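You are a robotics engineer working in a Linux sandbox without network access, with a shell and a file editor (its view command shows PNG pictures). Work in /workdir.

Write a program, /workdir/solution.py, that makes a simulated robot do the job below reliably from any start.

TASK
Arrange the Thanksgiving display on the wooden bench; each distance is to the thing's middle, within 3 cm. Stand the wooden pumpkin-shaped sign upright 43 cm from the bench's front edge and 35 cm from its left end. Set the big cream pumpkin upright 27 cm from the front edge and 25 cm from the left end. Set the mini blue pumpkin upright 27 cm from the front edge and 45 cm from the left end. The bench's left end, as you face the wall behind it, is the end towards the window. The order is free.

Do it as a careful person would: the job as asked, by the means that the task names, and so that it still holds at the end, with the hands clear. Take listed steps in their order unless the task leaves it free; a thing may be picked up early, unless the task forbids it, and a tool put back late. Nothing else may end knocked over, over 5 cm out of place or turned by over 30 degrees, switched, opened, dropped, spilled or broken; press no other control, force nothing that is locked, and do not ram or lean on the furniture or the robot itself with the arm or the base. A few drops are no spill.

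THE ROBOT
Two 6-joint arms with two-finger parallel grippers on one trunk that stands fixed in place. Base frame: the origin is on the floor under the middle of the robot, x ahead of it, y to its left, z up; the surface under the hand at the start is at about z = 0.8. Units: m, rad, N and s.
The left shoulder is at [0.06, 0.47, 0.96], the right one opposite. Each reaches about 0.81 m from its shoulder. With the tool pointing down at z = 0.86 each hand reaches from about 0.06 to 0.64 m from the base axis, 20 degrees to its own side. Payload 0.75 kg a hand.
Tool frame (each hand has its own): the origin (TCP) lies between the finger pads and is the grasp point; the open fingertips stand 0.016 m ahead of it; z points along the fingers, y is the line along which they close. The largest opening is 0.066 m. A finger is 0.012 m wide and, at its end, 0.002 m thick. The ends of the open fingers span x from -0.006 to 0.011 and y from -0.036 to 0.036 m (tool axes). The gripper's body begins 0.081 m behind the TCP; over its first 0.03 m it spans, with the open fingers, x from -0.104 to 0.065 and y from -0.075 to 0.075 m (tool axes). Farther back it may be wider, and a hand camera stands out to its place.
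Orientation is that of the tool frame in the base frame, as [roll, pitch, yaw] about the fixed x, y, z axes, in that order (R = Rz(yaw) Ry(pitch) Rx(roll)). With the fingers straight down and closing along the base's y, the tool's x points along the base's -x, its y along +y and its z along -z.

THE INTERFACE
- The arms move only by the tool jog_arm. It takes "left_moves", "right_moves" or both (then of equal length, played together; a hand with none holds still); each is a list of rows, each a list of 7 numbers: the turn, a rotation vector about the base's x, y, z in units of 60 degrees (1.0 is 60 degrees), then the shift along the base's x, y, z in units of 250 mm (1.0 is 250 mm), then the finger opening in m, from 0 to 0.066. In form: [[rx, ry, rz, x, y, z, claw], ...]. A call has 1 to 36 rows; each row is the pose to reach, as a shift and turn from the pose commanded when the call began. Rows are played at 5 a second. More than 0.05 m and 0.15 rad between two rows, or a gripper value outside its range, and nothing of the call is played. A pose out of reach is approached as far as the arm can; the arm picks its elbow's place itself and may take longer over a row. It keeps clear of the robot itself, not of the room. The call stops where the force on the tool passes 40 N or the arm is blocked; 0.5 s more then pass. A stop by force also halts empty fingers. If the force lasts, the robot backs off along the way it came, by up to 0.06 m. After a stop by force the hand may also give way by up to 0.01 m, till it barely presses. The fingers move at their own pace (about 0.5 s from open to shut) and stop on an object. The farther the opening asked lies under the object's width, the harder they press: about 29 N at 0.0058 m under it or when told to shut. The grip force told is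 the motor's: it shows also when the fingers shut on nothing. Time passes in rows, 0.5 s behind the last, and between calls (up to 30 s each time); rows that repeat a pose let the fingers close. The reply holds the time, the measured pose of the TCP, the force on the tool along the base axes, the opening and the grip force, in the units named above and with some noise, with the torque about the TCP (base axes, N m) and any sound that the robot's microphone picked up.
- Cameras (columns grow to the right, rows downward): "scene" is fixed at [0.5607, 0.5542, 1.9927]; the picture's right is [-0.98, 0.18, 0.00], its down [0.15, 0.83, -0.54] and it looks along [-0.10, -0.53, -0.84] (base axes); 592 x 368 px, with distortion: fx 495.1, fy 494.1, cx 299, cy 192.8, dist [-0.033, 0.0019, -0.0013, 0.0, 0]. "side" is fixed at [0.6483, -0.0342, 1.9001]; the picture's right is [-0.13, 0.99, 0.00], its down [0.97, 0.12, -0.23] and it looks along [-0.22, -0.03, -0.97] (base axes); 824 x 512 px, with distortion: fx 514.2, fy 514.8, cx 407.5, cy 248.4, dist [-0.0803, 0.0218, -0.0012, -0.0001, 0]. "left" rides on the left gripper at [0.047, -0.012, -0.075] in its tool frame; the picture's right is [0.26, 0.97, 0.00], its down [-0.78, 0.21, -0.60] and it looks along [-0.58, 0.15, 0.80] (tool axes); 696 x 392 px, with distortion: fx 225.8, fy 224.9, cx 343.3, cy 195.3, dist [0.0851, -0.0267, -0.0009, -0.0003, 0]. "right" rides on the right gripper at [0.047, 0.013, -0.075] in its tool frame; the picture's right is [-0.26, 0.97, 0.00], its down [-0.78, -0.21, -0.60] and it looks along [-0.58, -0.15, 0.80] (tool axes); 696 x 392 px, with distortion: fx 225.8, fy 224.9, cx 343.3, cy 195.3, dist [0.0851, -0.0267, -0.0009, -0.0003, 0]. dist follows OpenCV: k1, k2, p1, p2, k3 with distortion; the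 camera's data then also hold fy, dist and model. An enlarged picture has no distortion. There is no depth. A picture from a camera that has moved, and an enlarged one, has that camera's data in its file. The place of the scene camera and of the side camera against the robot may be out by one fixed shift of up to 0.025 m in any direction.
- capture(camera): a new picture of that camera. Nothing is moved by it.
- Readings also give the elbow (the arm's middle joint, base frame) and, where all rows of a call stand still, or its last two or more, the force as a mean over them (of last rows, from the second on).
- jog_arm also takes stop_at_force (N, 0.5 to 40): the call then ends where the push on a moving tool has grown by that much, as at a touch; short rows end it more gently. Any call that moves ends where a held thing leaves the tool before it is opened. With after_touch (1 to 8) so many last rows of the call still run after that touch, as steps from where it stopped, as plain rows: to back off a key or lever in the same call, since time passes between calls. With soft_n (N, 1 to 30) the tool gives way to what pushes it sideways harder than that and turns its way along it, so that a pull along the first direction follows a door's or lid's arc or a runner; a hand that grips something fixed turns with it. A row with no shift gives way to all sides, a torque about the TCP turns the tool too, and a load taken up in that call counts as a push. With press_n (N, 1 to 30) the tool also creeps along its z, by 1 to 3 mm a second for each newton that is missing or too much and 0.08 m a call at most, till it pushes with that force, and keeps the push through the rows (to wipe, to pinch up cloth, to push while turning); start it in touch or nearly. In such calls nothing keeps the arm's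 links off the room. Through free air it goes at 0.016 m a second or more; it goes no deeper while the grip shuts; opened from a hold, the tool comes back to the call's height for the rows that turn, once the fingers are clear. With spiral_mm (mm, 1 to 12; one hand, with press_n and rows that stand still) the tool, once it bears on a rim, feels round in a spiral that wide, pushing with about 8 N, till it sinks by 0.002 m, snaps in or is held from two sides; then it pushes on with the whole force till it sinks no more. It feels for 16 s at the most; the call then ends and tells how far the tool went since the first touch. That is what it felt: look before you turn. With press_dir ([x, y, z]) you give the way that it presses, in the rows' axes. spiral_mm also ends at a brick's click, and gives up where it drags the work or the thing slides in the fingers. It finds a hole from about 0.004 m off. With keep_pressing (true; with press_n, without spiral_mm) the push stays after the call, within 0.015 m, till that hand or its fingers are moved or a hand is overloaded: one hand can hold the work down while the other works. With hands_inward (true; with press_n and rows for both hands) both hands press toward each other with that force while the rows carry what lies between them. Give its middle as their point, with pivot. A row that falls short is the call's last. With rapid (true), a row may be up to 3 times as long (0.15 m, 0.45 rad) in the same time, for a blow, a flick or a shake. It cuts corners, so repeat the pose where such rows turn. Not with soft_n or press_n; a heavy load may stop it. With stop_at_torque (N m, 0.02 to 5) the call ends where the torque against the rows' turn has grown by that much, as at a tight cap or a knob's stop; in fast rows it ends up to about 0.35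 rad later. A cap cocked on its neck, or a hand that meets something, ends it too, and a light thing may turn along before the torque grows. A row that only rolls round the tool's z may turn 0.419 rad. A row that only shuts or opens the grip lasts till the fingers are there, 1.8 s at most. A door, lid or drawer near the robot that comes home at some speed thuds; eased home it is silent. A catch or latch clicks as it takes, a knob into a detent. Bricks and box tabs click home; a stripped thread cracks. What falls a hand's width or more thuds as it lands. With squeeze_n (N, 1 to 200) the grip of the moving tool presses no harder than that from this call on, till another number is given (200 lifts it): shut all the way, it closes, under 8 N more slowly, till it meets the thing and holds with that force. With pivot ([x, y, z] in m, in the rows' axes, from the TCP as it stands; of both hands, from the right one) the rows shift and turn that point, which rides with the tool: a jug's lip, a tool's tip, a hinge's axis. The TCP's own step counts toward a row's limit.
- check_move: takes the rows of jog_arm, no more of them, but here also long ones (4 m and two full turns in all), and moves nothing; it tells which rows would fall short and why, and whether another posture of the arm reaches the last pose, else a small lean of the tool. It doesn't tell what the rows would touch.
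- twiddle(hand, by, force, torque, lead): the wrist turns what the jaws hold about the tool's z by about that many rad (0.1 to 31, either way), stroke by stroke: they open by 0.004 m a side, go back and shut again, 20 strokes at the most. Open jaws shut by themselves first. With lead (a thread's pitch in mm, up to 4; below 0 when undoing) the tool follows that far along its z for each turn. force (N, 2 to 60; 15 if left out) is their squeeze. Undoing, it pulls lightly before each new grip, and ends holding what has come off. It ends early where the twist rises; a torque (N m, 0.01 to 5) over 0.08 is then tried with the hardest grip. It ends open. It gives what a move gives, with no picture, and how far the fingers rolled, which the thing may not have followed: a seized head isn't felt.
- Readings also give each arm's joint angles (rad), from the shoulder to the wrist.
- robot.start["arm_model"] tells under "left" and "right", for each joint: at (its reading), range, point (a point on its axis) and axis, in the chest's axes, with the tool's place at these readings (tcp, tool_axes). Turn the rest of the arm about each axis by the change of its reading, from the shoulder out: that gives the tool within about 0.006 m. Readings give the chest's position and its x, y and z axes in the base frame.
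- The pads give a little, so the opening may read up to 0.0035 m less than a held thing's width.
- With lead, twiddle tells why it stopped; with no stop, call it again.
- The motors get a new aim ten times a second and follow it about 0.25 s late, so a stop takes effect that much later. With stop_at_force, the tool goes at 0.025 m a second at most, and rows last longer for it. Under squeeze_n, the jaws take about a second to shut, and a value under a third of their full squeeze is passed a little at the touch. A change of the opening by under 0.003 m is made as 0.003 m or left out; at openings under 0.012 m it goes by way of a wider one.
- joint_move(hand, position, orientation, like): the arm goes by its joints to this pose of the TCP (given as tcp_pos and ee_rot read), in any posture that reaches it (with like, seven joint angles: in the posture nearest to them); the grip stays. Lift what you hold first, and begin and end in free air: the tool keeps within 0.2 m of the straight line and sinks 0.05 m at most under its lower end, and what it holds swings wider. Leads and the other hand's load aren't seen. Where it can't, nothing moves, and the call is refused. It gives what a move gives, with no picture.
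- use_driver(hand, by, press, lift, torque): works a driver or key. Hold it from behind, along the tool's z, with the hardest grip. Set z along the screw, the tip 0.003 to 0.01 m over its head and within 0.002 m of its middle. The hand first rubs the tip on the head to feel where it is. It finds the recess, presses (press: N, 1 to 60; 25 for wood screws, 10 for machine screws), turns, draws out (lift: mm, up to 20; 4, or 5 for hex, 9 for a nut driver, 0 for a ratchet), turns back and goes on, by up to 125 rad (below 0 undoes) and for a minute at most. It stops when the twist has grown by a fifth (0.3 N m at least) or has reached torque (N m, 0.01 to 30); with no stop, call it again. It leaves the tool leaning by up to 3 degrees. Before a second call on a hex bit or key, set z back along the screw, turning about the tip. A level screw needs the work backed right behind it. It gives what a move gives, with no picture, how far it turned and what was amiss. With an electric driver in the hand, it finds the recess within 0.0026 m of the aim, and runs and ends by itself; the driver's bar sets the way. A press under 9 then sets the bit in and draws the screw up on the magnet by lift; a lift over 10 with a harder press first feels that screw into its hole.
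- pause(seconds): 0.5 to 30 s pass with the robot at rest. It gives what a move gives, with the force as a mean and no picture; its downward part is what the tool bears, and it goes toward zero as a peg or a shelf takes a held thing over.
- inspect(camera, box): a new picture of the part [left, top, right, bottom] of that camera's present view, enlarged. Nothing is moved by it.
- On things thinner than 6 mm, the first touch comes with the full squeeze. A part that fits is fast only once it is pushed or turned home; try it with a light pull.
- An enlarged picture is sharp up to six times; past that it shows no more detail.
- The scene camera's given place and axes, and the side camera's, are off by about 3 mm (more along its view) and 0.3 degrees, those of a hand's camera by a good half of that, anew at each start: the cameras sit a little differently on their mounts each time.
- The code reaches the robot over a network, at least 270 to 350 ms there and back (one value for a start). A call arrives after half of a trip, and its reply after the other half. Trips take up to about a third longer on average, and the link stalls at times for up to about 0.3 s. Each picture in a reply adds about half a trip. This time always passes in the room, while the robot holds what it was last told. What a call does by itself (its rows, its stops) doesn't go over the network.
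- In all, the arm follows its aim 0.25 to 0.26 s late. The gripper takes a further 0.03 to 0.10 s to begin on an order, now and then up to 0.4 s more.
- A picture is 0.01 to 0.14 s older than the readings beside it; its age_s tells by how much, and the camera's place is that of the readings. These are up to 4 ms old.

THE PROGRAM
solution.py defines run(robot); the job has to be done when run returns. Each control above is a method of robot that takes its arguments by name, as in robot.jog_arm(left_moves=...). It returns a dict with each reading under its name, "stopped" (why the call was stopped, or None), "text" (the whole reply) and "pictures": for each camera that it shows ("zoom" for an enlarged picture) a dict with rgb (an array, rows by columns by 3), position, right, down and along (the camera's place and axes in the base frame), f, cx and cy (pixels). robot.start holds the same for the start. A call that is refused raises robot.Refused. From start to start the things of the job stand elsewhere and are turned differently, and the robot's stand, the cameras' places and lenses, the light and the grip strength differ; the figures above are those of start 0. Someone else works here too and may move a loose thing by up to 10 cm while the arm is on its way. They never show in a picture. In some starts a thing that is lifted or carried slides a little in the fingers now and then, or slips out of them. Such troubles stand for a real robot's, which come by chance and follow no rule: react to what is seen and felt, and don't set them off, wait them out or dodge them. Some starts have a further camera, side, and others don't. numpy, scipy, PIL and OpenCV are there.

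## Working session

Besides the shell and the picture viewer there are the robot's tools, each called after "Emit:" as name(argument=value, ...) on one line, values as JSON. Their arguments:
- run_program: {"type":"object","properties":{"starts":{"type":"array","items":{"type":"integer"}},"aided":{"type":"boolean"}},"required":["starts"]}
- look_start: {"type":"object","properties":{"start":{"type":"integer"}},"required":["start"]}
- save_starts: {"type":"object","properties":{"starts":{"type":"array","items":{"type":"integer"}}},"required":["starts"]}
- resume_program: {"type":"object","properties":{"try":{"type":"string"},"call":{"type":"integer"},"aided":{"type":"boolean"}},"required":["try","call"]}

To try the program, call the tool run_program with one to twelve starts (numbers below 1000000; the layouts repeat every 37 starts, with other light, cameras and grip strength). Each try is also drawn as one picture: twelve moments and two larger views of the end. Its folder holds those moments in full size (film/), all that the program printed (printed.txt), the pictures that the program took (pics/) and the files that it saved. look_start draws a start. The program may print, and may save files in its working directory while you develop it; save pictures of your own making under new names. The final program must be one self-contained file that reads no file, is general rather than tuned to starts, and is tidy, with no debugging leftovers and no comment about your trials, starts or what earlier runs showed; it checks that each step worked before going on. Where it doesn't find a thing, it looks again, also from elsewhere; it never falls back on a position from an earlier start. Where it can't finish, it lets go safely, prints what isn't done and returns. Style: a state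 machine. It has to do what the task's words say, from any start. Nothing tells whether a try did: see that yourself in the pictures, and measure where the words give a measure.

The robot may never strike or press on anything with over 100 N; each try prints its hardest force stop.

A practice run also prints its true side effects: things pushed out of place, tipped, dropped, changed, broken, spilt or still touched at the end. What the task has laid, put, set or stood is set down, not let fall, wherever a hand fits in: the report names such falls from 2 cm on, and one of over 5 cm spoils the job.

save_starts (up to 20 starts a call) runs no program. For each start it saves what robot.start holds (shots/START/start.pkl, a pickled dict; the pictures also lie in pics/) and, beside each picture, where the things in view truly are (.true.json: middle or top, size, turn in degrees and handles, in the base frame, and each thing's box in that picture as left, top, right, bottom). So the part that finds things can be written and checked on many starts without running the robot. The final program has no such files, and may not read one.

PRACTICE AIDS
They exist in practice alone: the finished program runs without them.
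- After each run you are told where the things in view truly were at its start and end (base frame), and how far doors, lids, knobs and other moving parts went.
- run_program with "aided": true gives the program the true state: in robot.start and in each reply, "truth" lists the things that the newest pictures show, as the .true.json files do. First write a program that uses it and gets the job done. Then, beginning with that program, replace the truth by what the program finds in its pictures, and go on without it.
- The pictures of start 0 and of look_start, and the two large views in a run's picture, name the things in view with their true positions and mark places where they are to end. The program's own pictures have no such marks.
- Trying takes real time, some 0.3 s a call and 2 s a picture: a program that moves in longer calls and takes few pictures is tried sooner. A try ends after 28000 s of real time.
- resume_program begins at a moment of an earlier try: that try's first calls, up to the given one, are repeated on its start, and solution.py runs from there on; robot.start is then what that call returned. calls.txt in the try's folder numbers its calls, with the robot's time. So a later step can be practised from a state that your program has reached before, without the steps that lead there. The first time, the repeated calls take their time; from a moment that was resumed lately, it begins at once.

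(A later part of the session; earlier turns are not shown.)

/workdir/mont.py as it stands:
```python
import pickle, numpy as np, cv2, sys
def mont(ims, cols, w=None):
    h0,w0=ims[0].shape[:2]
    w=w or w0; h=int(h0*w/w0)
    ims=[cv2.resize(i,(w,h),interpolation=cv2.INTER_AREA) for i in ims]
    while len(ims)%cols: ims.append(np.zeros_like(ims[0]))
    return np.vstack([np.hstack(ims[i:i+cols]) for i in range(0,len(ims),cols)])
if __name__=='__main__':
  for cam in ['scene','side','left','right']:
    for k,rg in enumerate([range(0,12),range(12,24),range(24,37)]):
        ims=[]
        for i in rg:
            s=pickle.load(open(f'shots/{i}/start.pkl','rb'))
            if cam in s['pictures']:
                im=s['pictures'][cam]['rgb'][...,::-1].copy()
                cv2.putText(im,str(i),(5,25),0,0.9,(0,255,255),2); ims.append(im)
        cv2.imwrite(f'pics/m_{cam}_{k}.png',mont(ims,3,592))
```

View /workdir/pics/m_scene_0.png

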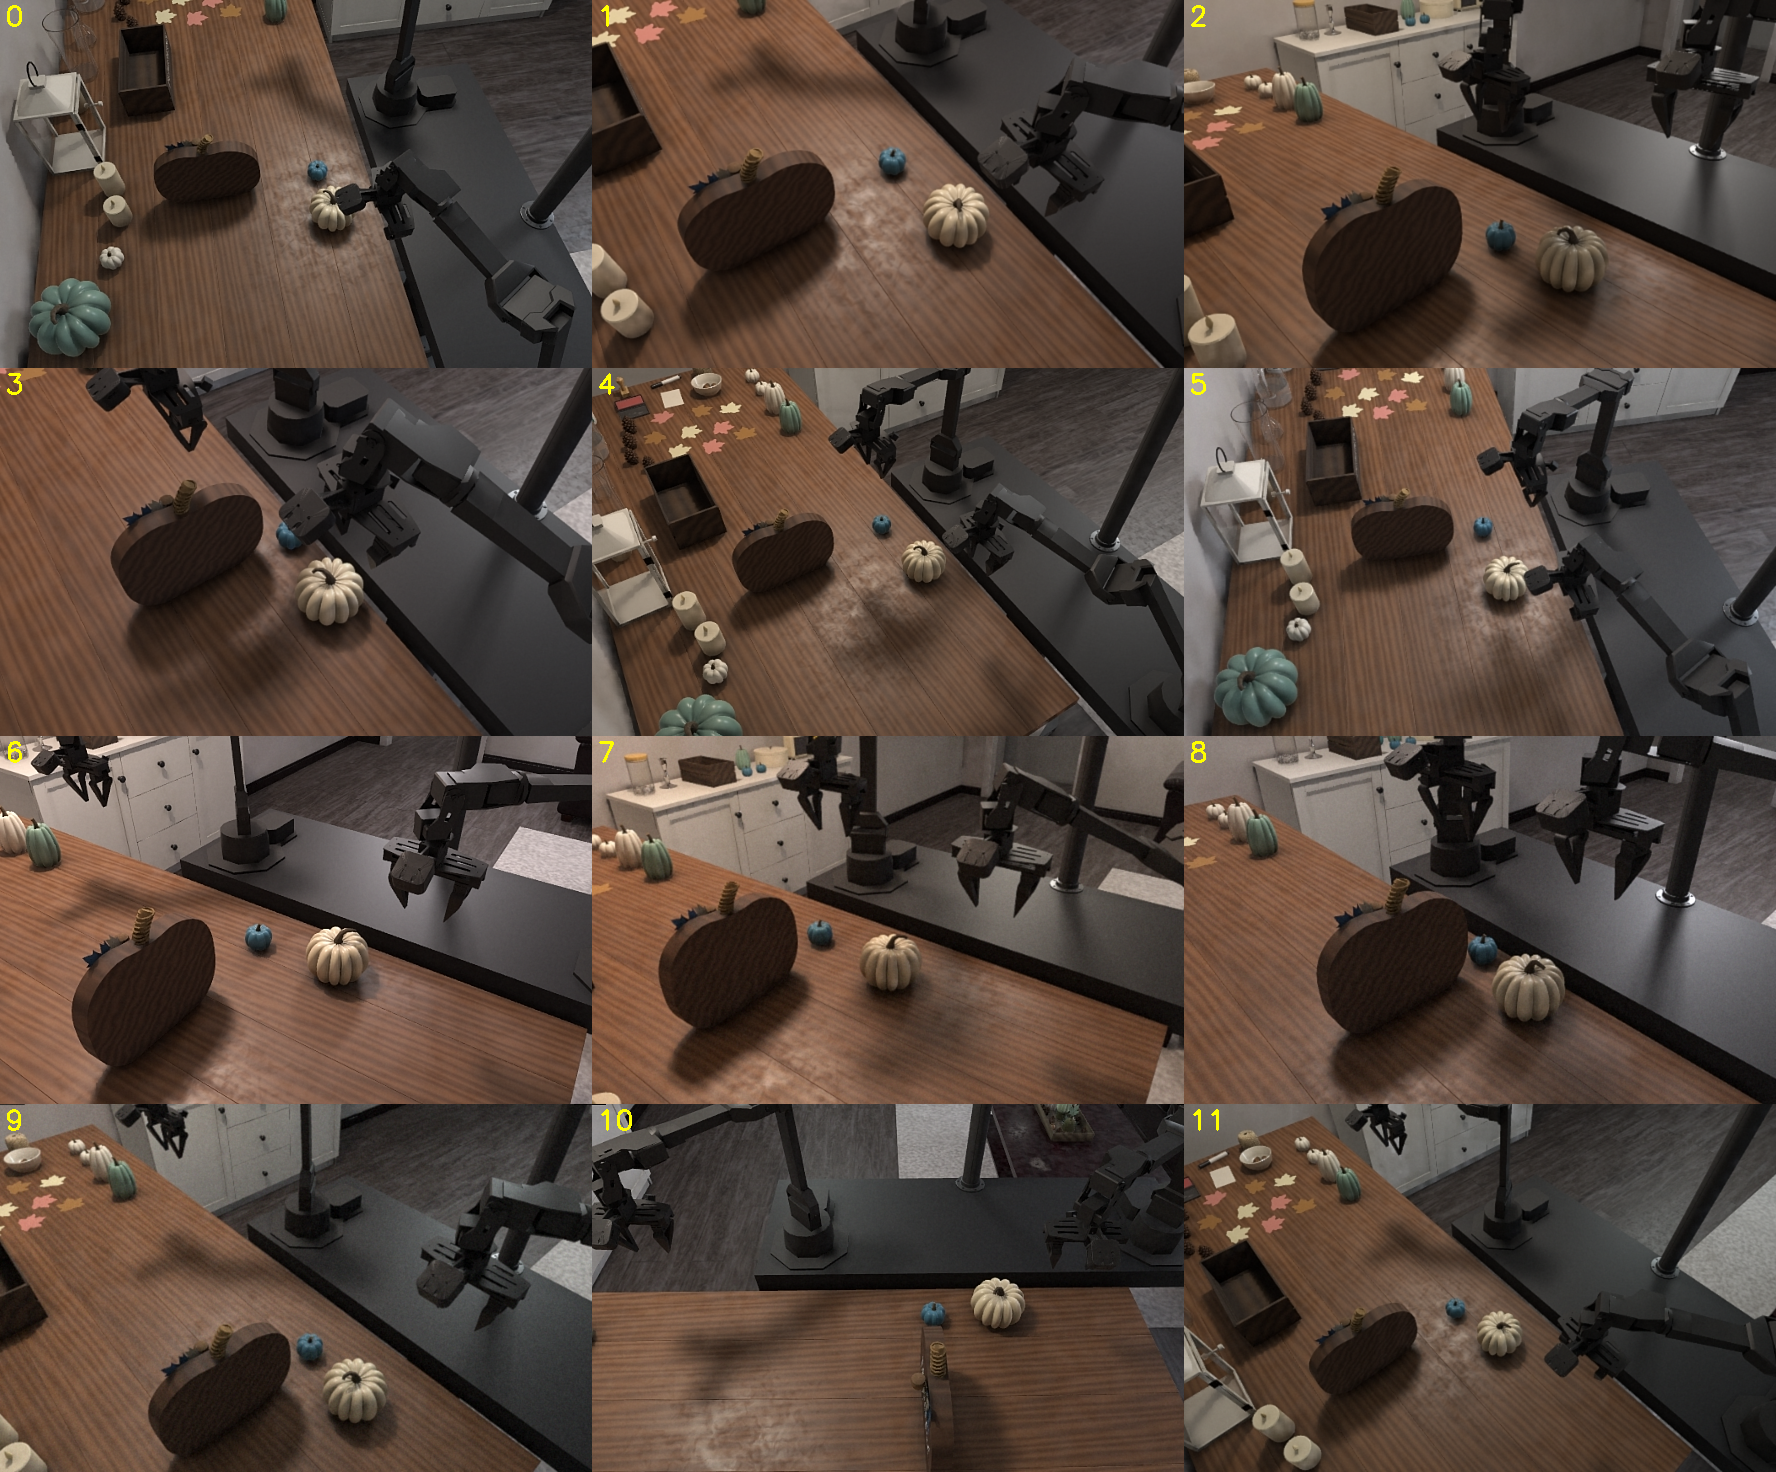

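View /workdir/pics/m_side_0.png

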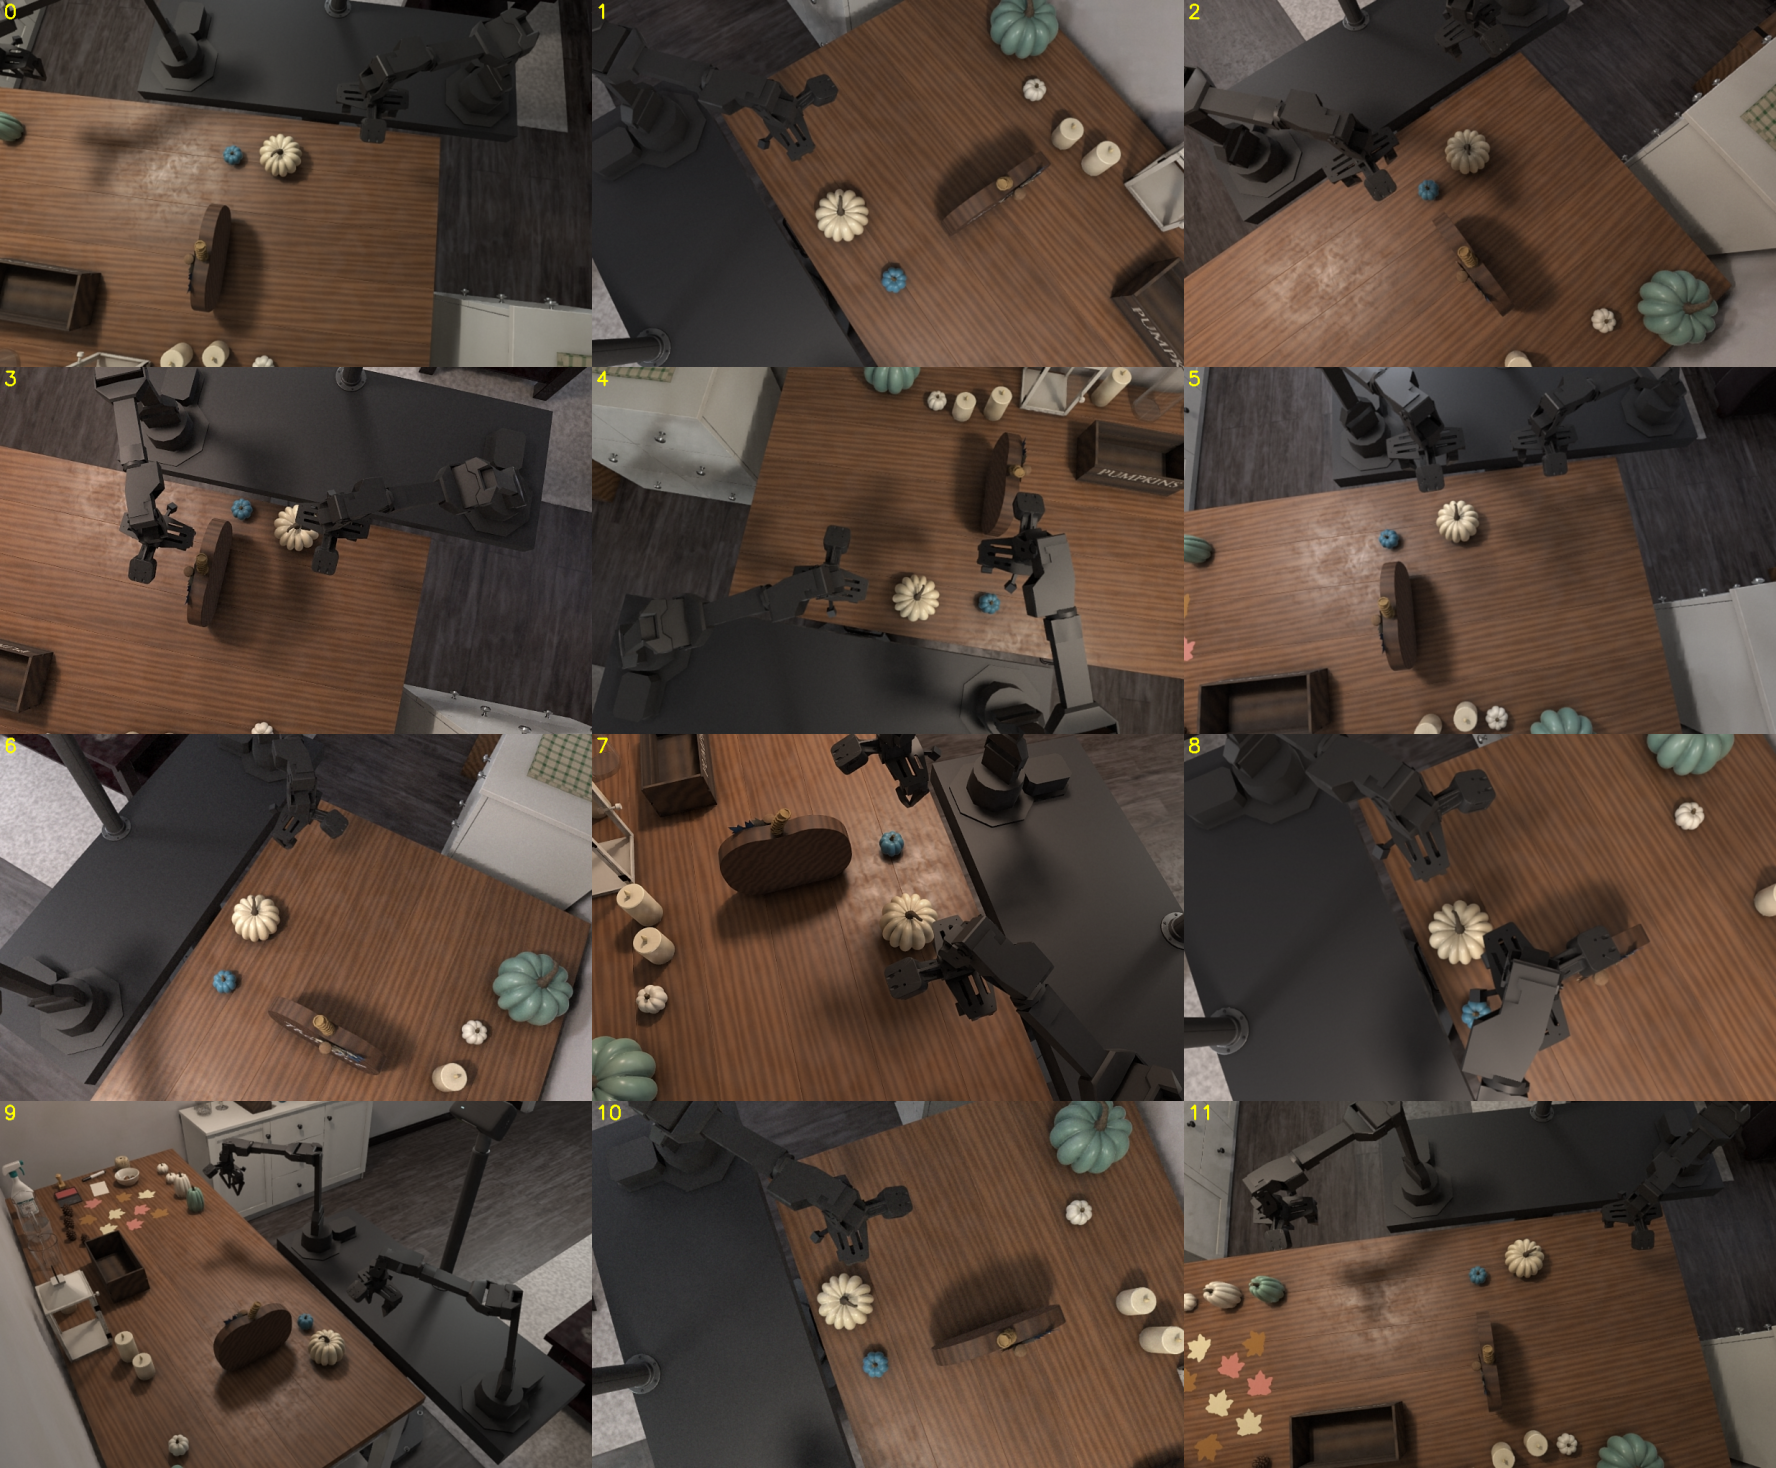

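View /workdir/pics/m_left_0.png

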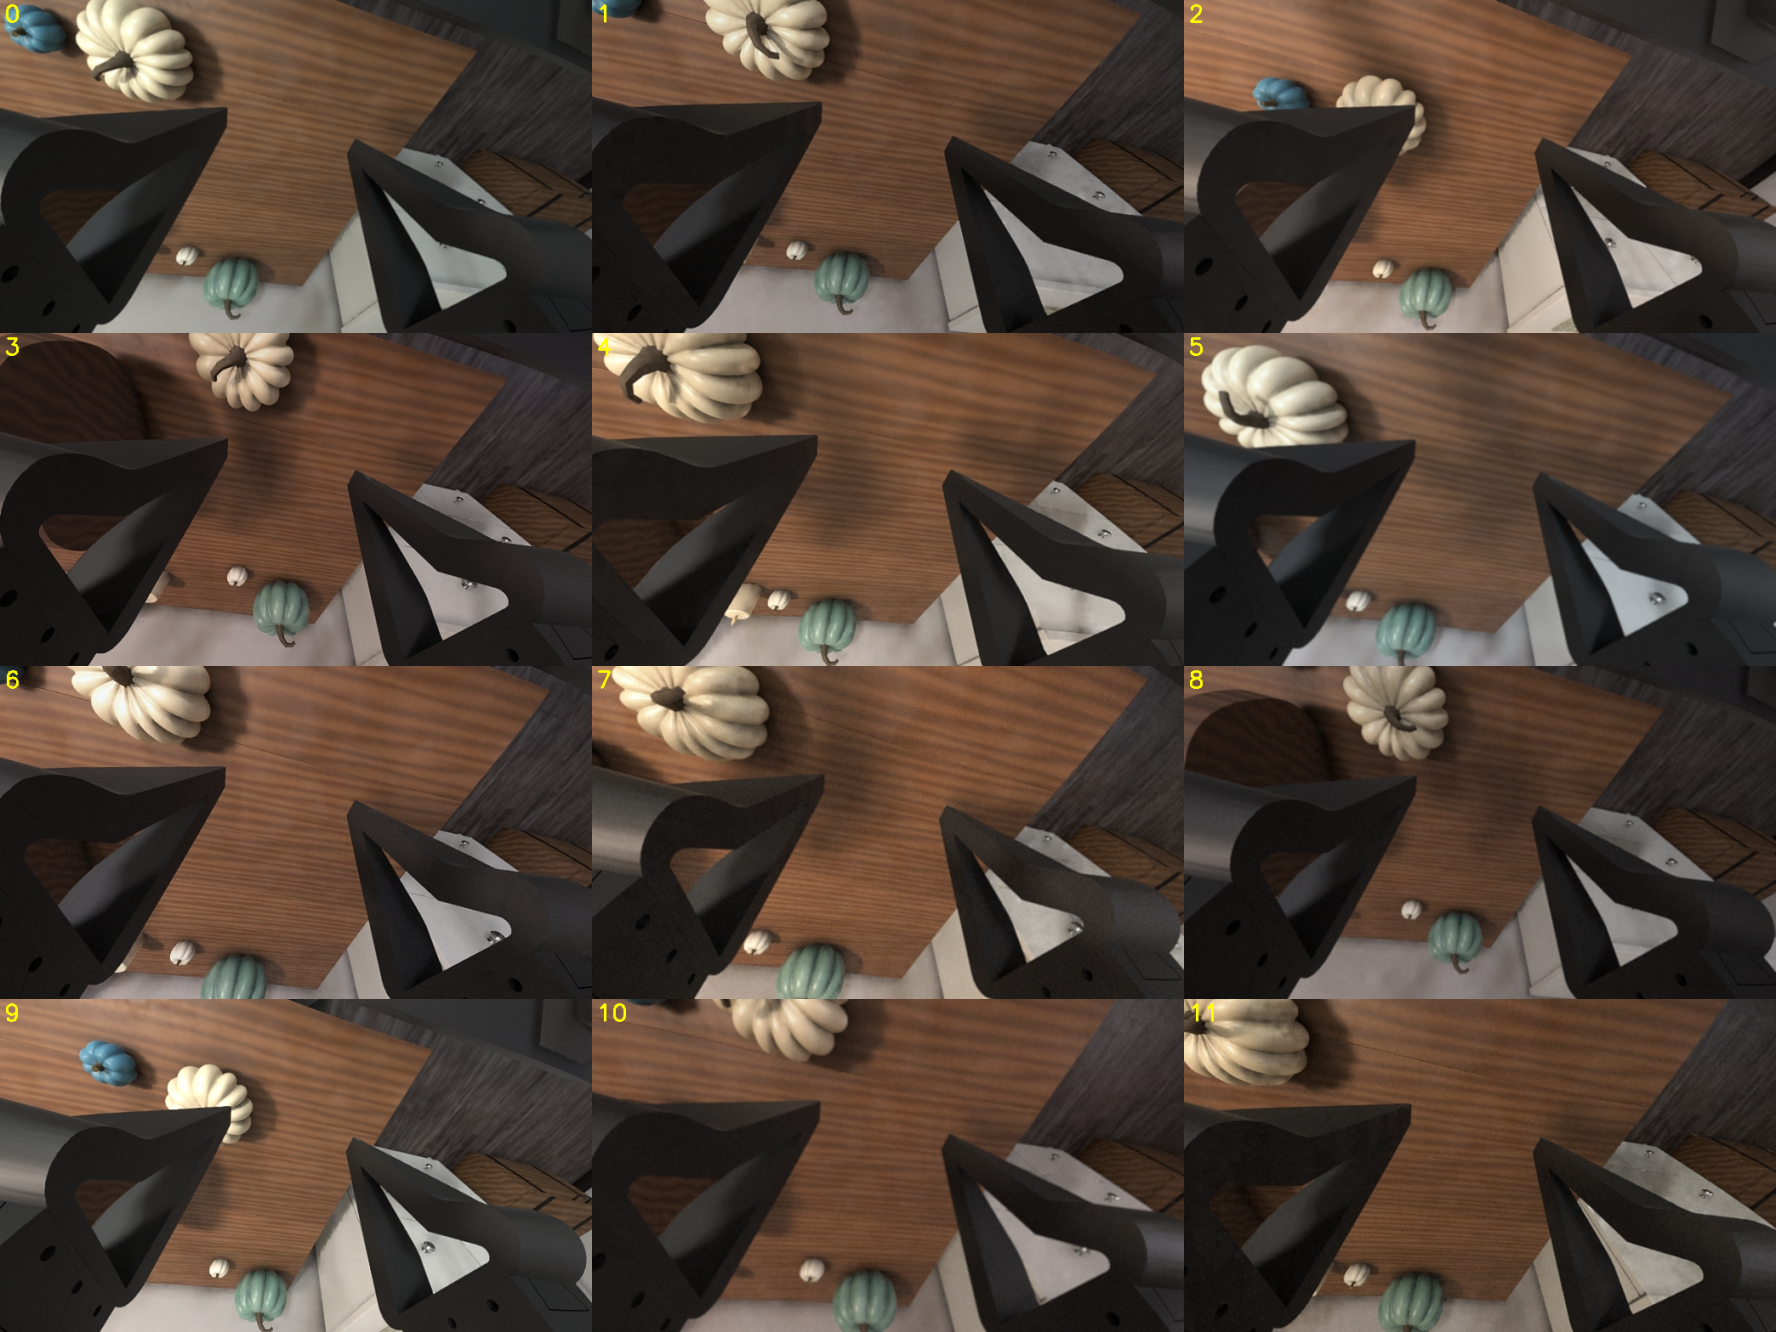

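```bash
cd /workdir; cat > solution.py <<'E'
import numpy as np, cv2, pickle, time
def proj(p,X):
    d=np.asarray(X,float)-p['position']
    x=d@p['right']/(d@p['along']); y=d@p['down']/(d@p['along'])
    return p['cx']+p['f']*x, p['cy']+p['f']*y
def run(robot):
    s=robot.start
    T={t['name']:t for t in s['truth']}
    log=[]
    for cam in ('scene','side'):
        p=s['pictures'][cam]
        for n,r in (('wooden pumpkin sign',0.2),('cream pumpkin',0.09),('mini pumpkin',0.06)):
            c=np.array(T[n]['centre']); u,v=proj(p,c); k=p['f']*r/np.linalg.norm(c-p['position'])
            try:
                z=robot.inspect(camera=cam,box=[int(u-k),int(v-k),int(u+k),int(v+k)])
            except robot.Refused as e:
                print('refused',e); continue
            print(cam,n,k,{a:(b.shape if a=='rgb' else b) for a,b in z['pictures']['zoom'].items()}, list(z), z['text'][:300])
            log.append(z)
    r=robot.jog_arm(left_moves=[[0,0,0,0,0,0.04*i,0.066] for i in range(1,5)])
    print(r['text'], list(r['pictures']), list(r))
    r=robot.jog_arm(right_moves=[[0,0,0,0,0,0.04*i,0.066] for i in range(1,5)])
    print(r['text'], list(r['pictures']))
    r=robot.check_move(right_moves=[[0,0,0,2,0,0,0.066]])
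    print(r['text'], list(r))
    r=robot.pause(seconds=1)
    print(r['text'], list(r))
    r=robot.capture(camera='left')
    print(r['text'], list(r))
    pickle.dump(log,open('zooms.pkl','wb'))
E
```

```text
(no output)
```

Emit:
run_program(starts=[6,10], aided=true)

```text
start 6: the program ran to its end; ended at 9 s after 11 calls; force stops 0; side effects: none; picture: runs/003_start6/film.png
truly, at the start (base frame, m): wooden pumpkin sign middle [0.614, -0.25, 0.922], turned 0.0 degrees; decorating bench middle [0.666, -0.59, 0.4], turned 0.0 degrees; cream pumpkin middle [0.309, -0.044, 0.856], turned 36.0 degrees; mini pumpkin middle [0.327, -0.228, 0.83], turned 117.0 degrees; tall foam gourd middle [0.35, -0.95, 0.869], turned 0.0 degrees; tall foam gourd middle [0.35, -1.101, 0.869], turned 0.0 degrees; fabric maple leaf middle [0.515, -1.013, 0.8], its own corners [[0.556, -0.999, 0.8], [0.478, -0.989, 0.8], [0.469, -1.033, 0.8], [0.554, -1.044, 0.8]], 100% lying open
truly, at the end (base frame, m): wooden pumpkin sign middle [0.614, -0.25, 0.922], turned 0.0 degrees; decorating bench middle [0.666, -0.59, 0.4], turned 0.0 degrees; cream pumpkin middle [0.309, -0.044, 0.856], turned 36.0 degrees; mini pumpkin middle [0.327, -0.228, 0.83], turned 117.0 degrees; tall foam gourd middle [0.35, -0.95, 0.869], turned 0.0 degrees; tall foam gourd middle [0.35, -1.101, 0.869], turned 0.0 degrees; fabric maple leaf middle [0.515, -1.013, 0.8], its own corners [[0.556, -0.999, 0.8], [0.478, -0.989, 0.8], [0.469, -1.033, 0.8], [0.554, -1.044, 0.8]], 100% lying open
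ot', 'right_wrist_force', 'right_ft_torque', 'right_grip_width', 'right_finger_force', 'right_joint angles', 'right_elbow', "left joints allow a turn about the tool's z of", 'chest position', 'chest axes', 'truth', 'pictures']
time_s: 6.2
left_tcp_pos: [0.3339, 0.116, 1.0704]
left_ee_rot: [3.136, -0.003, 3.14]
left_wrist_force: [-10.2, 13.8, -8.7]
left_ft_torque: [-0.22, -0.19, -0.02]
left_grip_width: 0.0659
left_finger_force: 0.0
left_joint angles: [0.913, 0.323, 0.0, 1.098, 0.0, 1.726, 0.909]
left_elbow: [0.1532, 0.35, 1.2249]
right_tcp_pos: [0.2995, -0.7436, 1.0509]
right_ee_rot: [3.11, -0.032, 3.141]
right_wrist_force: [-5.0, 3.4, -7.9]
right_ft_torque: [-0.29, -0.29, 0.03]
right_grip_width: 0.0659
right_finger_force: 0.1
right_joint angles: [-0.85, 0.044, 0.0, 1.55, -0.003, 1.593, -0.852]
right_elbow: [0.1079, -0.5249, 1.2569]
right joints allow a turn about the tool's z of: [3.84, -2.094]
chest position: [0.0001, 0.0, 0.9601]
chest axes: [[1.0, 0.0, 0.0], [0.0, 1.0, 0.0], [0.0, 0.0, 1.0]] []
right hand would fall short: row 1 (row 1: the arm is stretched; short by 0.291 m and 0.0 rad; no clear posture reaches the last pose from here) ['stopped', 'text', 'right hand would fall short', 'truth', 'pictures']
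time_s: 8.3
left_tcp_pos: [0.334, 0.1158, 1.0706]
left_ee_rot: [3.138, -0.003, 3.14]
left_wrist_force: [-8.4, 12.0, -6.6]
left_mean force: [-9.16, 12.52, -7.05]
left_ft_torque: [-0.21, -0.17, 0.0]
left_grip_width: 0.0659
left_finger_force: 0.1
left_joint angles: [0.913, 0.325, 0.0, 1.096, 0.0, 1.726, 0.909]
left_elbow: [0.1532, 0.35, 1.2249]
right_tcp_pos: [0.2994, -0.7437, 1.0518]
right_ee_rot: [3.112, -0.031, 3.141]
right_wrist_force: [-3.5, 2.1, -6.7]
right_mean force: [-2.75, 2.66, -6.59]
right_ft_torque: [-0.23, -0.31, 0.07]
right_grip_width: 0.0659
right_finger_force: 0.1
right_joint angles: [-0.85, 0.044, 0.0, 1.546, -0.003, 1.595, -0.852]
right_elbow: [0.1078, -0.5242, 1.2571]
chest position: [0.0001, 0.0, 0.9601]
chest axes: [[1.0, 0.0, 0.0], [0.0, 1.0, 0.0], [0.0, 0.0, 1.0]] ['stopped', 'text', 'time_s', 'left_tcp_pos', 'left_ee_rot', 'left_wrist_force', 'left_mean force', 'left_ft_torque', 'left_grip_width', 'left_finger_force', 'left_joint angles', 'left_elbow', 'right_tcp_pos', 'right_ee_rot', 'right_wrist_force', 'right_mean force', 'right_ft_torque', 'right_grip_width', 'right_finger_force', 'right_joint angles', 'right_elbow', 'chest position', 'chest axes', 'truth', 'pictures']
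taken ['stopped', 'text', 'taken', 'truth', 'pictures']

start 10: the program ran to its end; ended at 9 s after 11 calls; force stops 0; side effects: none; picture: runs/003_start10/film.png
truly, at the start (base frame, m): wooden pumpkin sign middle [0.566, -0.191, 0.922], turned 0.0 degrees; decorating bench middle [0.666, -0.64, 0.4], turned 0.0 degrees; cream pumpkin middle [0.284, 0.002, 0.856], turned -137.0 degrees; mini pumpkin middle [0.301, -0.153, 0.83], turned 162.0 degrees; tall foam gourd middle [0.35, -1.0, 0.869], turned 0.0 degrees; left bench drawer middle [0.407, -0.027, 0.669], slid to 0.0 (shut 0.0, open 0.36)
truly, at the end (base frame, m): wooden pumpkin sign middle [0.566, -0.191, 0.922], turned 0.0 degrees; decorating bench middle [0.666, -0.64, 0.4], turned 0.0 degrees; cream pumpkin middle [0.284, 0.002, 0.856], turned -137.0 degrees; mini pumpkin middle [0.301, -0.153, 0.83], turned 162.0 degrees; tall foam gourd middle [0.35, -1.0, 0.869], turned 0.0 degrees; left bench drawer middle [0.407, -0.027, 0.669], slid to 0.0 (shut 0.0, open 0.36)
truly, parts that move: left bench drawer slides from 0 (shut) to 360 (open) mm: 0 at the start, 0 to 0 on the way, 0 at the end
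ght_ee_rot', 'right_wrist_force', 'right_ft_torque', 'right_grip_width', 'right_finger_force', 'right_joint angles', 'right_elbow', "left joints allow a turn about the tool's z of", 'chest position', 'chest axes', 'truth', 'pictures']
time_s: 5.8
left_tcp_pos: [0.3372, 0.1072, 1.0714]
left_ee_rot: [3.138, -0.002, 3.14]
left_wrist_force: [-13.4, 17.7, -10.7]
left_ft_torque: [-0.33, -0.1, 0.03]
left_grip_width: 0.066
left_finger_force: 0.1
left_joint angles: [0.918, 0.361, 0.0, 1.037, 0.0, 1.747, 0.916]
left_elbow: [0.158, 0.3411, 1.22]
right_tcp_pos: [0.3013, -0.7415, 1.0895]
right_ee_rot: [3.118, -0.021, 3.14]
right_wrist_force: [-7.5, 10.1, -9.6]
right_ft_torque: [-0.34, -0.17, -0.04]
right_grip_width: 0.066
right_finger_force: 0.1
right_joint angles: [-0.845, 0.038, 0.0, 1.426, 0.0, 1.709, -0.845]
right_elbow: [0.1071, -0.523, 1.2571]
right joints allow a turn about the tool's z of: [3.84, -2.094]
chest position: [0.0001, -0.0001, 0.96]
chest axes: [[1.0, 0.0, 0.0], [0.0, 1.0, 0.0], [0.0, 0.0, 1.0]] []
right hand would fall short: row 1 (row 1: the arm is stretched; short by 0.32 m and 0.0 rad; no clear posture reaches the last pose from here) ['stopped', 'text', 'right hand would fall short', 'truth', 'pictures']
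time_s: 8.0
left_tcp_pos: [0.3374, 0.107, 1.0717]
left_ee_rot: [3.14, 0.0, 3.14]
left_wrist_force: [-11.5, 13.6, -8.6]
left_mean force: [-11.68, 15.43, -9.3]
left_ft_torque: [-0.25, -0.12, -0.05]
left_grip_width: 0.066
left_finger_force: 0.0
left_joint angles: [0.918, 0.361, 0.0, 1.035, 0.0, 1.747, 0.916]
left_elbow: [0.158, 0.3408, 1.2188]
right_tcp_pos: [0.3014, -0.7418, 1.0903]
right_ee_rot: [3.119, -0.019, 3.14]
right_wrist_force: [-6.4, 9.2, -7.5]
right_mean force: [-7.12, 8.99, -8.1]
right_ft_torque: [-0.34, -0.16, -0.05]
right_grip_width: 0.066
right_finger_force: 0.0
right_joint angles: [-0.845, 0.04, 0.0, 1.422, 0.0, 1.71, -0.845]
right_elbow: [0.1071, -0.523, 1.2571]
chest position: [0.0001, -0.0001, 0.96]
chest axes: [[1.0, 0.0, 0.0], [0.0, 1.0, 0.0], [0.0, 0.0, 1.0]] ['stopped', 'text', 'time_s', 'left_tcp_pos', 'left_ee_rot', 'left_wrist_force', 'left_mean force', 'left_ft_torque', 'left_grip_width', 'left_finger_force', 'left_joint angles', 'left_elbow', 'right_tcp_pos', 'right_ee_rot', 'right_wrist_force', 'right_mean force', 'right_ft_torque', 'right_grip_width', 'right_finger_force', 'right_joint angles', 'right_elbow', 'chest position', 'chest axes', 'truth', 'pictures']
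taken ['stopped', 'text', 'taken', 'truth', 'pictures']
```

```bash
cd /workdir; ls -R runs/003_start6; cat runs/003_start6/calls.txt; head -c 2500 runs/003_start6/printed.txt; python3 -c "
import pickle,cv2,numpy as np
from mont import mont
ims=[]
for d in ('003_start6','003_start10'):
    for z in pickle.load(open(f'runs/{d}/zooms.pkl','rb')):
        ims.append(z['pictures']['zoom']['rgb'][...,::-1])
print([i.shape for i in ims])
cv2.imwrite('pics/z.png',mont([ims[i] for i in (0,1,2,3,4,5,6,7,8)],3,520))
"
```

```text
runs/003_start6:
calls.txt
film
film.png
pics
printed.txt
solution.py
zooms.pkl

runs/003_start6/film:
00_0s.png
01_0s.png
02_0s.png
03_6s.png
04_6s.png
05_6s.png
06_6s.png
07_6s.png
08_6s.png
09_9s.png
10_9s.png
11_9s.png

runs/003_start6/pics:
000_left.json
000_left.png
000_right.json
000_right.png
000_scene.json
000_scene.png
000_side.json
000_side.png
001_zoom.json
001_zoom.png
002_zoom.json
002_zoom.png
003_zoom.json
003_zoom.png
004_zoom.json
004_zoom.png
005_zoom.json
005_zoom.png
011_left.json
011_left.png
1 0.2 s inspect
2 0.8 s inspect
3 1.3 s inspect
4 2.1 s inspect
5 2.7 s inspect
6 4.5 s jog_arm
7 6.2 s jog_arm
8 6.5 s check_move
9 8.3 s pause
10 8.7 s capture
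scene wooden pumpkin sign 113.37382901397787 {'position': array([1.0075, 0.3007, 1.474 ]), 'right': array([-0.5425,  0.8401,  0.    ]), 'down': array([ 0.4934,  0.3186, -0.8094]), 'along': array([-0.6799, -0.4391, -0.5873]), 'f': 802.1, 'cx': 504.6, 'cy': 110.7, 'age_s': 0.03, 'rgb': (373, 592, 3)} ['stopped', 'text', '1.62 times; it has an f, cx and cy of its own', 'truth', 'pictures'] 1.62 times; it has an f, cx and cy of its own
scene cream pumpkin 44.81417374500428 {'position': array([1.0075, 0.3007, 1.474 ]), 'right': array([-0.5425,  0.8401,  0.    ]), 'down': array([ 0.4934,  0.3186, -0.8094]), 'along': array([-0.6799, -0.4391, -0.5873]), 'f': 2045.5, 'cx': 113.9, 'cy': 94.3, 'age_s': 0.056, 'rgb': (373, 592, 3)} ['stopped', 'text', '4.13 times; it has an f, cx and cy of its own', 'truth', 'pictures'] 4.13 times; it has an f, cx and cy of its own
scene mini pumpkin 27.613007206012743 {'position': array([1.0075, 0.3007, 1.474 ]), 'right': array([-0.5425,  0.8401,  0.    ]), 'down': array([ 0.4934,  0.3186, -0.8094]), 'along': array([-0.6799, -0.4391, -0.5873]), 'f': 3352.5, 'cx': 533.3, 'cy': 134.1, 'age_s': 0.055, 'rgb': (373, 592, 3)} ['stopped', 'text', '6.77 times; it has an f, cx and cy of its own', 'truth', 'pictures'] 6.77 times; it has an f, cx and cy of its own
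refused 543 is not a number from 0 to 512
side cream pumpkin 47.18200336432355 {'position': array([ 0.634 , -0.4069,  1.9108]), 'right': array([0.8708, 0.4916, 0.    ]), 'down': array([ 0.4479, -0.7933, -0.4124]), 'along': array([-0.2027,  0.3591, -0.911 ]), 'f': 3307.5, 'cx': 714.0, 'cy': 252.0, 'age_s': 0.05, 'rgb': (511, 824, 3)} ['stopped', 'text', '5.43 times; it has an f, cx and cy of its own', 'truth', 'pictures'] 5.43 times; it has an f, cx and cy of its own
side mini pumpkin 32.122436172036664 {'position': array([ 0.634 , -0.4069,  1.9108]), 'right': array([0.8708, 0.4916, 0.    ]), 'down': array([ 0.4479, -0.7933, -0.4124]), 'along': array([-0.2027,  0.3591, -0.911 ]), 'f': 4809.3, 'cx': 1194.0, 'cy': -463.4, 'age_s': 0.046, 'rgb': (511, 824, 3)} ['stopped', 'text', '7.90 times; it has an f, cx and cy of its own', 'truth', 'pictures'] 7.90 times; it has an f, cx and cy of its own
time_s: 4.5
left_tcp_pos: [0.3335, 0.1165, 1.0696]
left_ee_rot: [3.136, -0.003, 3.14]
left_wrist_force: [-11.0, 15.7, -9.7]
left_ft_torque: [-0.2, -0.15, -0.02]
left_grip_width: 0.0659
left_finger_force: 0.0
left_joint angles: [0.913, 0.323, 0.0, 1.103, 0.0, 1.724, 0.909]
left_elbow: [0.153, 0.3499,[(373, 592, 3), (373, 592, 3), (373, 592, 3), (511, 824, 3), (511, 824, 3), (373, 592, 3), (373, 592, 3), (511, 824, 3), (511, 824, 3), (511, 824, 3)]
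```

View /workdir/pics/z.png

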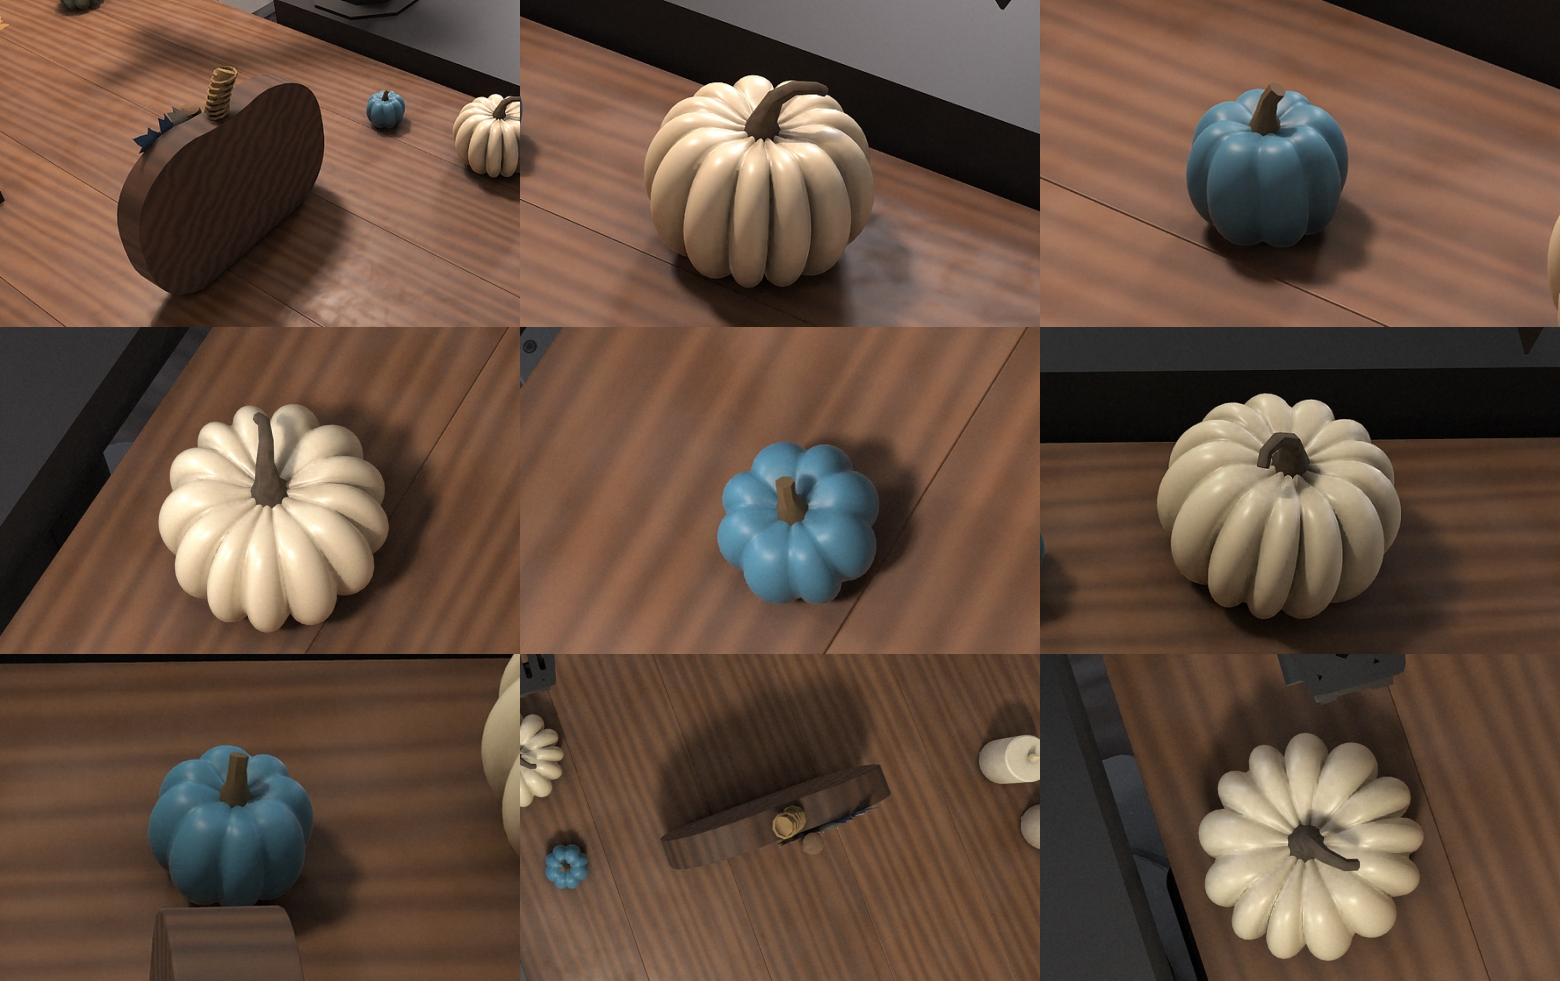

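```bash
cd /workdir; mkdir -p dev; cat > dev/geo.py <<'E'
import numpy as np, cv2, pickle, json, glob
from scipy.spatial.transform import Rotation as Rot
class Cam:
    def __init__(s,p):
        s.rgb=p.get('rgb'); s.pos=np.array(p['position'],float)
        R=np.array([p['right'],p['down'],p['along']],float).T
        u,_,vt=np.linalg.svd(R); s.R=u@vt
        s.K=np.array([[p['f'],0,p['cx']],[0,p.get('fy',p['f']),p['cy']],[0,0,1.]])
        s.dist=np.array(p.get('dist',np.zeros(5)),float)
    def proj(s,X):
        X=np.asarray(X,float); c=(X-s.pos)@s.R
        x=c[...,0]/c[...,2]; y=c[...,1]/c[...,2]; k1,k2,p1,p2,k3=s.dist
        r2=x*x+y*y; g=1+k1*r2+k2*r2*r2
        xd=x*g+2*p1*x*y+p2*(r2+2*x*x); yd=y*g+p1*(r2+2*y*y)+2*p2*x*y
        return np.stack([s.K[0,0]*xd+s.K[0,2],s.K[1,1]*yd+s.K[1,2]],-1)
    def ray(s,uv):
        uv=np.asarray(uv,float); n=cv2.undistortPointsIter(uv.reshape(-1,1,2),s.K,s.dist,None,None,(3,30,1e-8)).reshape(uv.shape)
        d=np.concatenate([n,np.ones(n.shape[:-1]+(1,))],-1)@s.R.T
        return d/np.linalg.norm(d,axis=-1,keepdims=True)
    def plane(s,uv,z):
        d=s.ray(uv); return s.pos+d*((z-s.pos[2])/d[...,2])[...,None]
def load(i):
    s=pickle.load(open(f'/workdir/shots/{i}/start.pkl','rb')); T={}; B={}
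    for c in s['pictures']:
        B[c]={}
        for t in json.load(open(f'/workdir/shots/{i}/pics/000_{c}.true.json'))['things']:
            k=t['name'].split()[0]; T[k]=t
            if 'box' in t: B[c][k]=t['box']
    return s,T,B
E
cat > dev/camerr.py <<'E'
from geo import *
np.set_printoptions(precision=1,suppress=True,linewidth=200)
for i in range(40):
    s,T,B=load(i); out=f'{i:2d} '
    for c in ('scene','side','left','right'):
        cam=Cam(s['pictures'][c]); out+=f' {c}:'
        H,W=cam.rgb.shape[:2]
        for k,z in (('mini',.827),('cream',.845)):
            b=B[c].get(k)
            if b and min(b)>2 and b[2]<W-2 and b[3]<H-2:
                p=cam.plane([(b[0]+b[2])/2,(b[1]+b[3])/2],z)
                e=(p[:2]-T[k]['centre'][:2])*1000
                out+=f' ({e[0]:4.0f},{e[1]:4.0f})'
            else: out+=' '*12
    print(out, Cam(s['pictures']['side']).pos.round(2)*100, Cam(s['pictures']['side']).K[0,0], Cam(s['pictures']['left']).K[0,0])
E
cd dev; python3 camerr.py
```

```text
 0  scene: (  12,  13) (  12,  12) side: (   7,  12) (   7,  11) left:                         right:                         [ 65.  -3. 190.] 514.2 225.8
 1  scene: (   7,  15) (   6,  14) side: (   3,   5) (   3,   5) left:                         right:                         [ 27. -23. 194.] 650.7 225.8
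 2  scene: ( -28,  -3) ( -23,   2) side: ( -17,   5) ( -18,   5) left: ( -24, -20) ( -18, -21) right: ( -15,  12)             [ 66. -17. 173.] 465.5 225.8
 3  scene: (  20,  -7) (  15,  -7) side: (  13,  -3) (  13,  -3) left:                         right:                         [ 49.  -3. 212.] 650.7 225.8
 4  scene: (  -1,  -1) (   0,  -2) side: (  -6,  -5) (  -6,  -4) left:                         right:                         [ 22. -14. 182.] 496.8 225.8
 5  scene: (   6,  13) (   6,  13) side: (  -2,  12) (  -3,  11) left:             ( -27,  12) right: (  -6,   2) (  -0,   3) [ 68. -20. 179.] 465.0 225.8
 6  scene: (   5, -13) (   7, -10) side: (  10,  -7) (  11,  -7) left:                         right:                         [ 63. -41. 191.] 609.1 225.8
 7  scene: ( -12, -21) (  -9, -16) side: (   3, -10) (   3, -10) left:                         right: (  -1,   6)             [ 52.  18. 173.] 628.2 225.8
 8  scene: (   2,  15) (   5,  17) side: (   7,  11) (   9,  11) left:                         right:                         [ 26. -16. 175.] 650.7 225.8
 9  scene: ( -16,   6) ( -16,   7) side: (  -8,   0) ( -10,  -1) left: (  -0,   3) (  -3,  -6) right:                         [101.  76. 210.] 650.7 225.8
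10  scene: (   1, -12) (   1, -11) side: (  -1, -17) (  -1, -16) left:                         right:                         [ 34. -11. 189.] 650.7 225.8
11  scene: (  -6,  -2) (  -8,  -1) side: ( -12,  -2) ( -13,  -1) left:                         right:                         [ 68. -36. 194.] 494.0 225.8
12  scene: ( -12,  -4) ( -12,  -4) side: ( -13,  -4) ( -14,  -4) left: (   9,  14) (  13,   0) right:                         [ 43. -54. 190.] 650.7 225.8
13  scene: (   3,  12) (   7,  11) side: (   1,  11) (  -0,  11) left:                         right: (  -9,   8)             [ 76. -30. 209.] 650.7 225.8
14  scene: (   8,   5) (   8,   7) side: (  13,   4) (  12,   5) left:                         right:                         [ 54.   3. 223.] 650.7 225.8
15  scene: (  12,   7) (  11,   7) side: (  10,   5) (  10,   6) left:                         right: (  12,  -4)             [ 59. -28. 175.] 471.5 225.8
16  scene: (   9,  21) (  10,  19) side: (  -1,  11) (   1,  11) left:                         right: (  13, -22)             [  5. -26. 205.] 650.7 225.8
17  scene: (   3,  -4) (   5,  -2) side: (  10,  -4) (   7,  -5) left: (   4,  18) (  -8,   6) right: (   1,  -3)             [ 60. -22. 172.] 558.1 225.8
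18  scene: (  19,  15) (  14,  12) side: (  10,   6) (  10,   5) left:             (  -7,  -5) right: (   2,   2)             [ 58.  -0. 179.] 429.0 225.8
19  scene: (  11,  -5) (  11,  -5) side: (   8,  -6) (   8,  -8) left: ( -45, -58) ( -43, -48) right:                         [ 16.  -8. 173.] 554.5 225.8
20  scene: (  -9,  -8) ( -16,  -9) side: ( -13,  -1) ( -13,   0) left:                         right:                         [ 44.  -4. 178.] 419.7 225.8
21  scene: (   7, -21) (   5, -19) side: (   3, -16) (   2, -13) left:             (  -5, -10) right:                         [ 64. -26. 190.] 559.3 225.8
22  scene: (  15,   8) (  14,   6) side: (  12,  11) (  12,  11) left: ( -14,   9) (  -7,  -0) right: (   3,  -2) ( -15,   1) [ 44.  10. 209.] 650.7 225.8
23  scene: (  -6,  -4) (  -8,  -4) side: (  -7,  -3) (  -8,  -3) left:                         right:                         [ 48. -48. 193.] 650.7 225.8
24  scene: (   8,  15) (   6,  16) side: (   8,   9) (   6,  10) left:                         right:                         [ 25. -19. 191.] 650.7 225.8
25  scene: (  18,  -0) (  18,   1) side: (  10,   8) (  11,   6) left:                         right: (   4, -22)             [ 83.  -1. 208.] 630.0 225.8
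26  scene: (  -5, -14) (  -7, -19) side: (  -4, -12) (  -4, -11) left:             ( -36,  -5) right:                         [ 78. -22. 188.] 586.8 225.8
27  scene: ( -13,   5) ( -13,   4) side: ( -13,   1) ( -15,   5) left:                         right: ( -12,  12)             [ 51. -41. 174.] 498.1 225.8
28  scene: (   1,  20) (   9,  16) side: (   5,   4) (   5,   3) left:                         right:                         [ 22. -46. 189.] 650.7 225.8
29  scene: (  10,  -8) (  10,  -6) side: (   8,  -9) (   8, -11) left:                         right:                         [ 52.   4. 176.] 555.5 225.8
30  scene: ( -12,  -3) ( -12,  -1) side: ( -10,  -4) ( -12,  -3) left:             (   3,  -4) right: ( -11,   4) ( -23,  13) [ 49. -28. 172.] 650.7 225.8
31  scene: (  11, -10) (  12,  -6) side: (  12,  -4) (  12,  -5) left:                         right: (  -7,  14)             [ 69.  -3. 171.] 491.7 225.8
32  scene: ( -16,  -5) ( -15,  -2) side: ( -16,   5) ( -17,   6) left:                         right:                         [ 38. -38. 194.] 650.7 225.8
33  scene: (  -5,   7) (  -4,   7) side: (  -5,   5) (  -5,   6) left:             (  -5,  -1) right: ( -18,   6)             [ 63. -20. 173.] 497.9 225.8
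34  scene: (  16,  10) (  18,   8) side: (  11,   2) (  11,   1) left:                         right: (  -2,   1)             [ 44. -44. 192.] 645.6 225.8
35  scene: (   9, -11) (  10,  -7) side: (   7,  -5) (   5,  -4) left: ( -10,  21) ( -21,  12) right: (   1,  -9)             [ 47.  -6. 180.] 650.7 225.8
36  scene: (  -1,   9) (   0,  12) side: (   8,   8) (   8,   8) left: (   5,  -5) (   3, -10) right:                         [ 75. -42. 188.] 595.9 225.8
37  scene: (  10,   4) (  11,   4) side: (  10,  -1) (   9,  -3) left:                         right:                         [ 64. -22. 193.] 451.8 225.8
38  scene: (  -5,   3) (  -5,   1) side: ( -14,   1) ( -13,   1) left:                         right:                         [ 64. -35. 192.] 531.9 225.8
39  scene: (   4,  13) (   4,  12) side: (   3,  10) (   3,  12) left: ( -26, -17) ( -19, -18) right:                         [ 27. -35. 192.] 650.7 225.8
```

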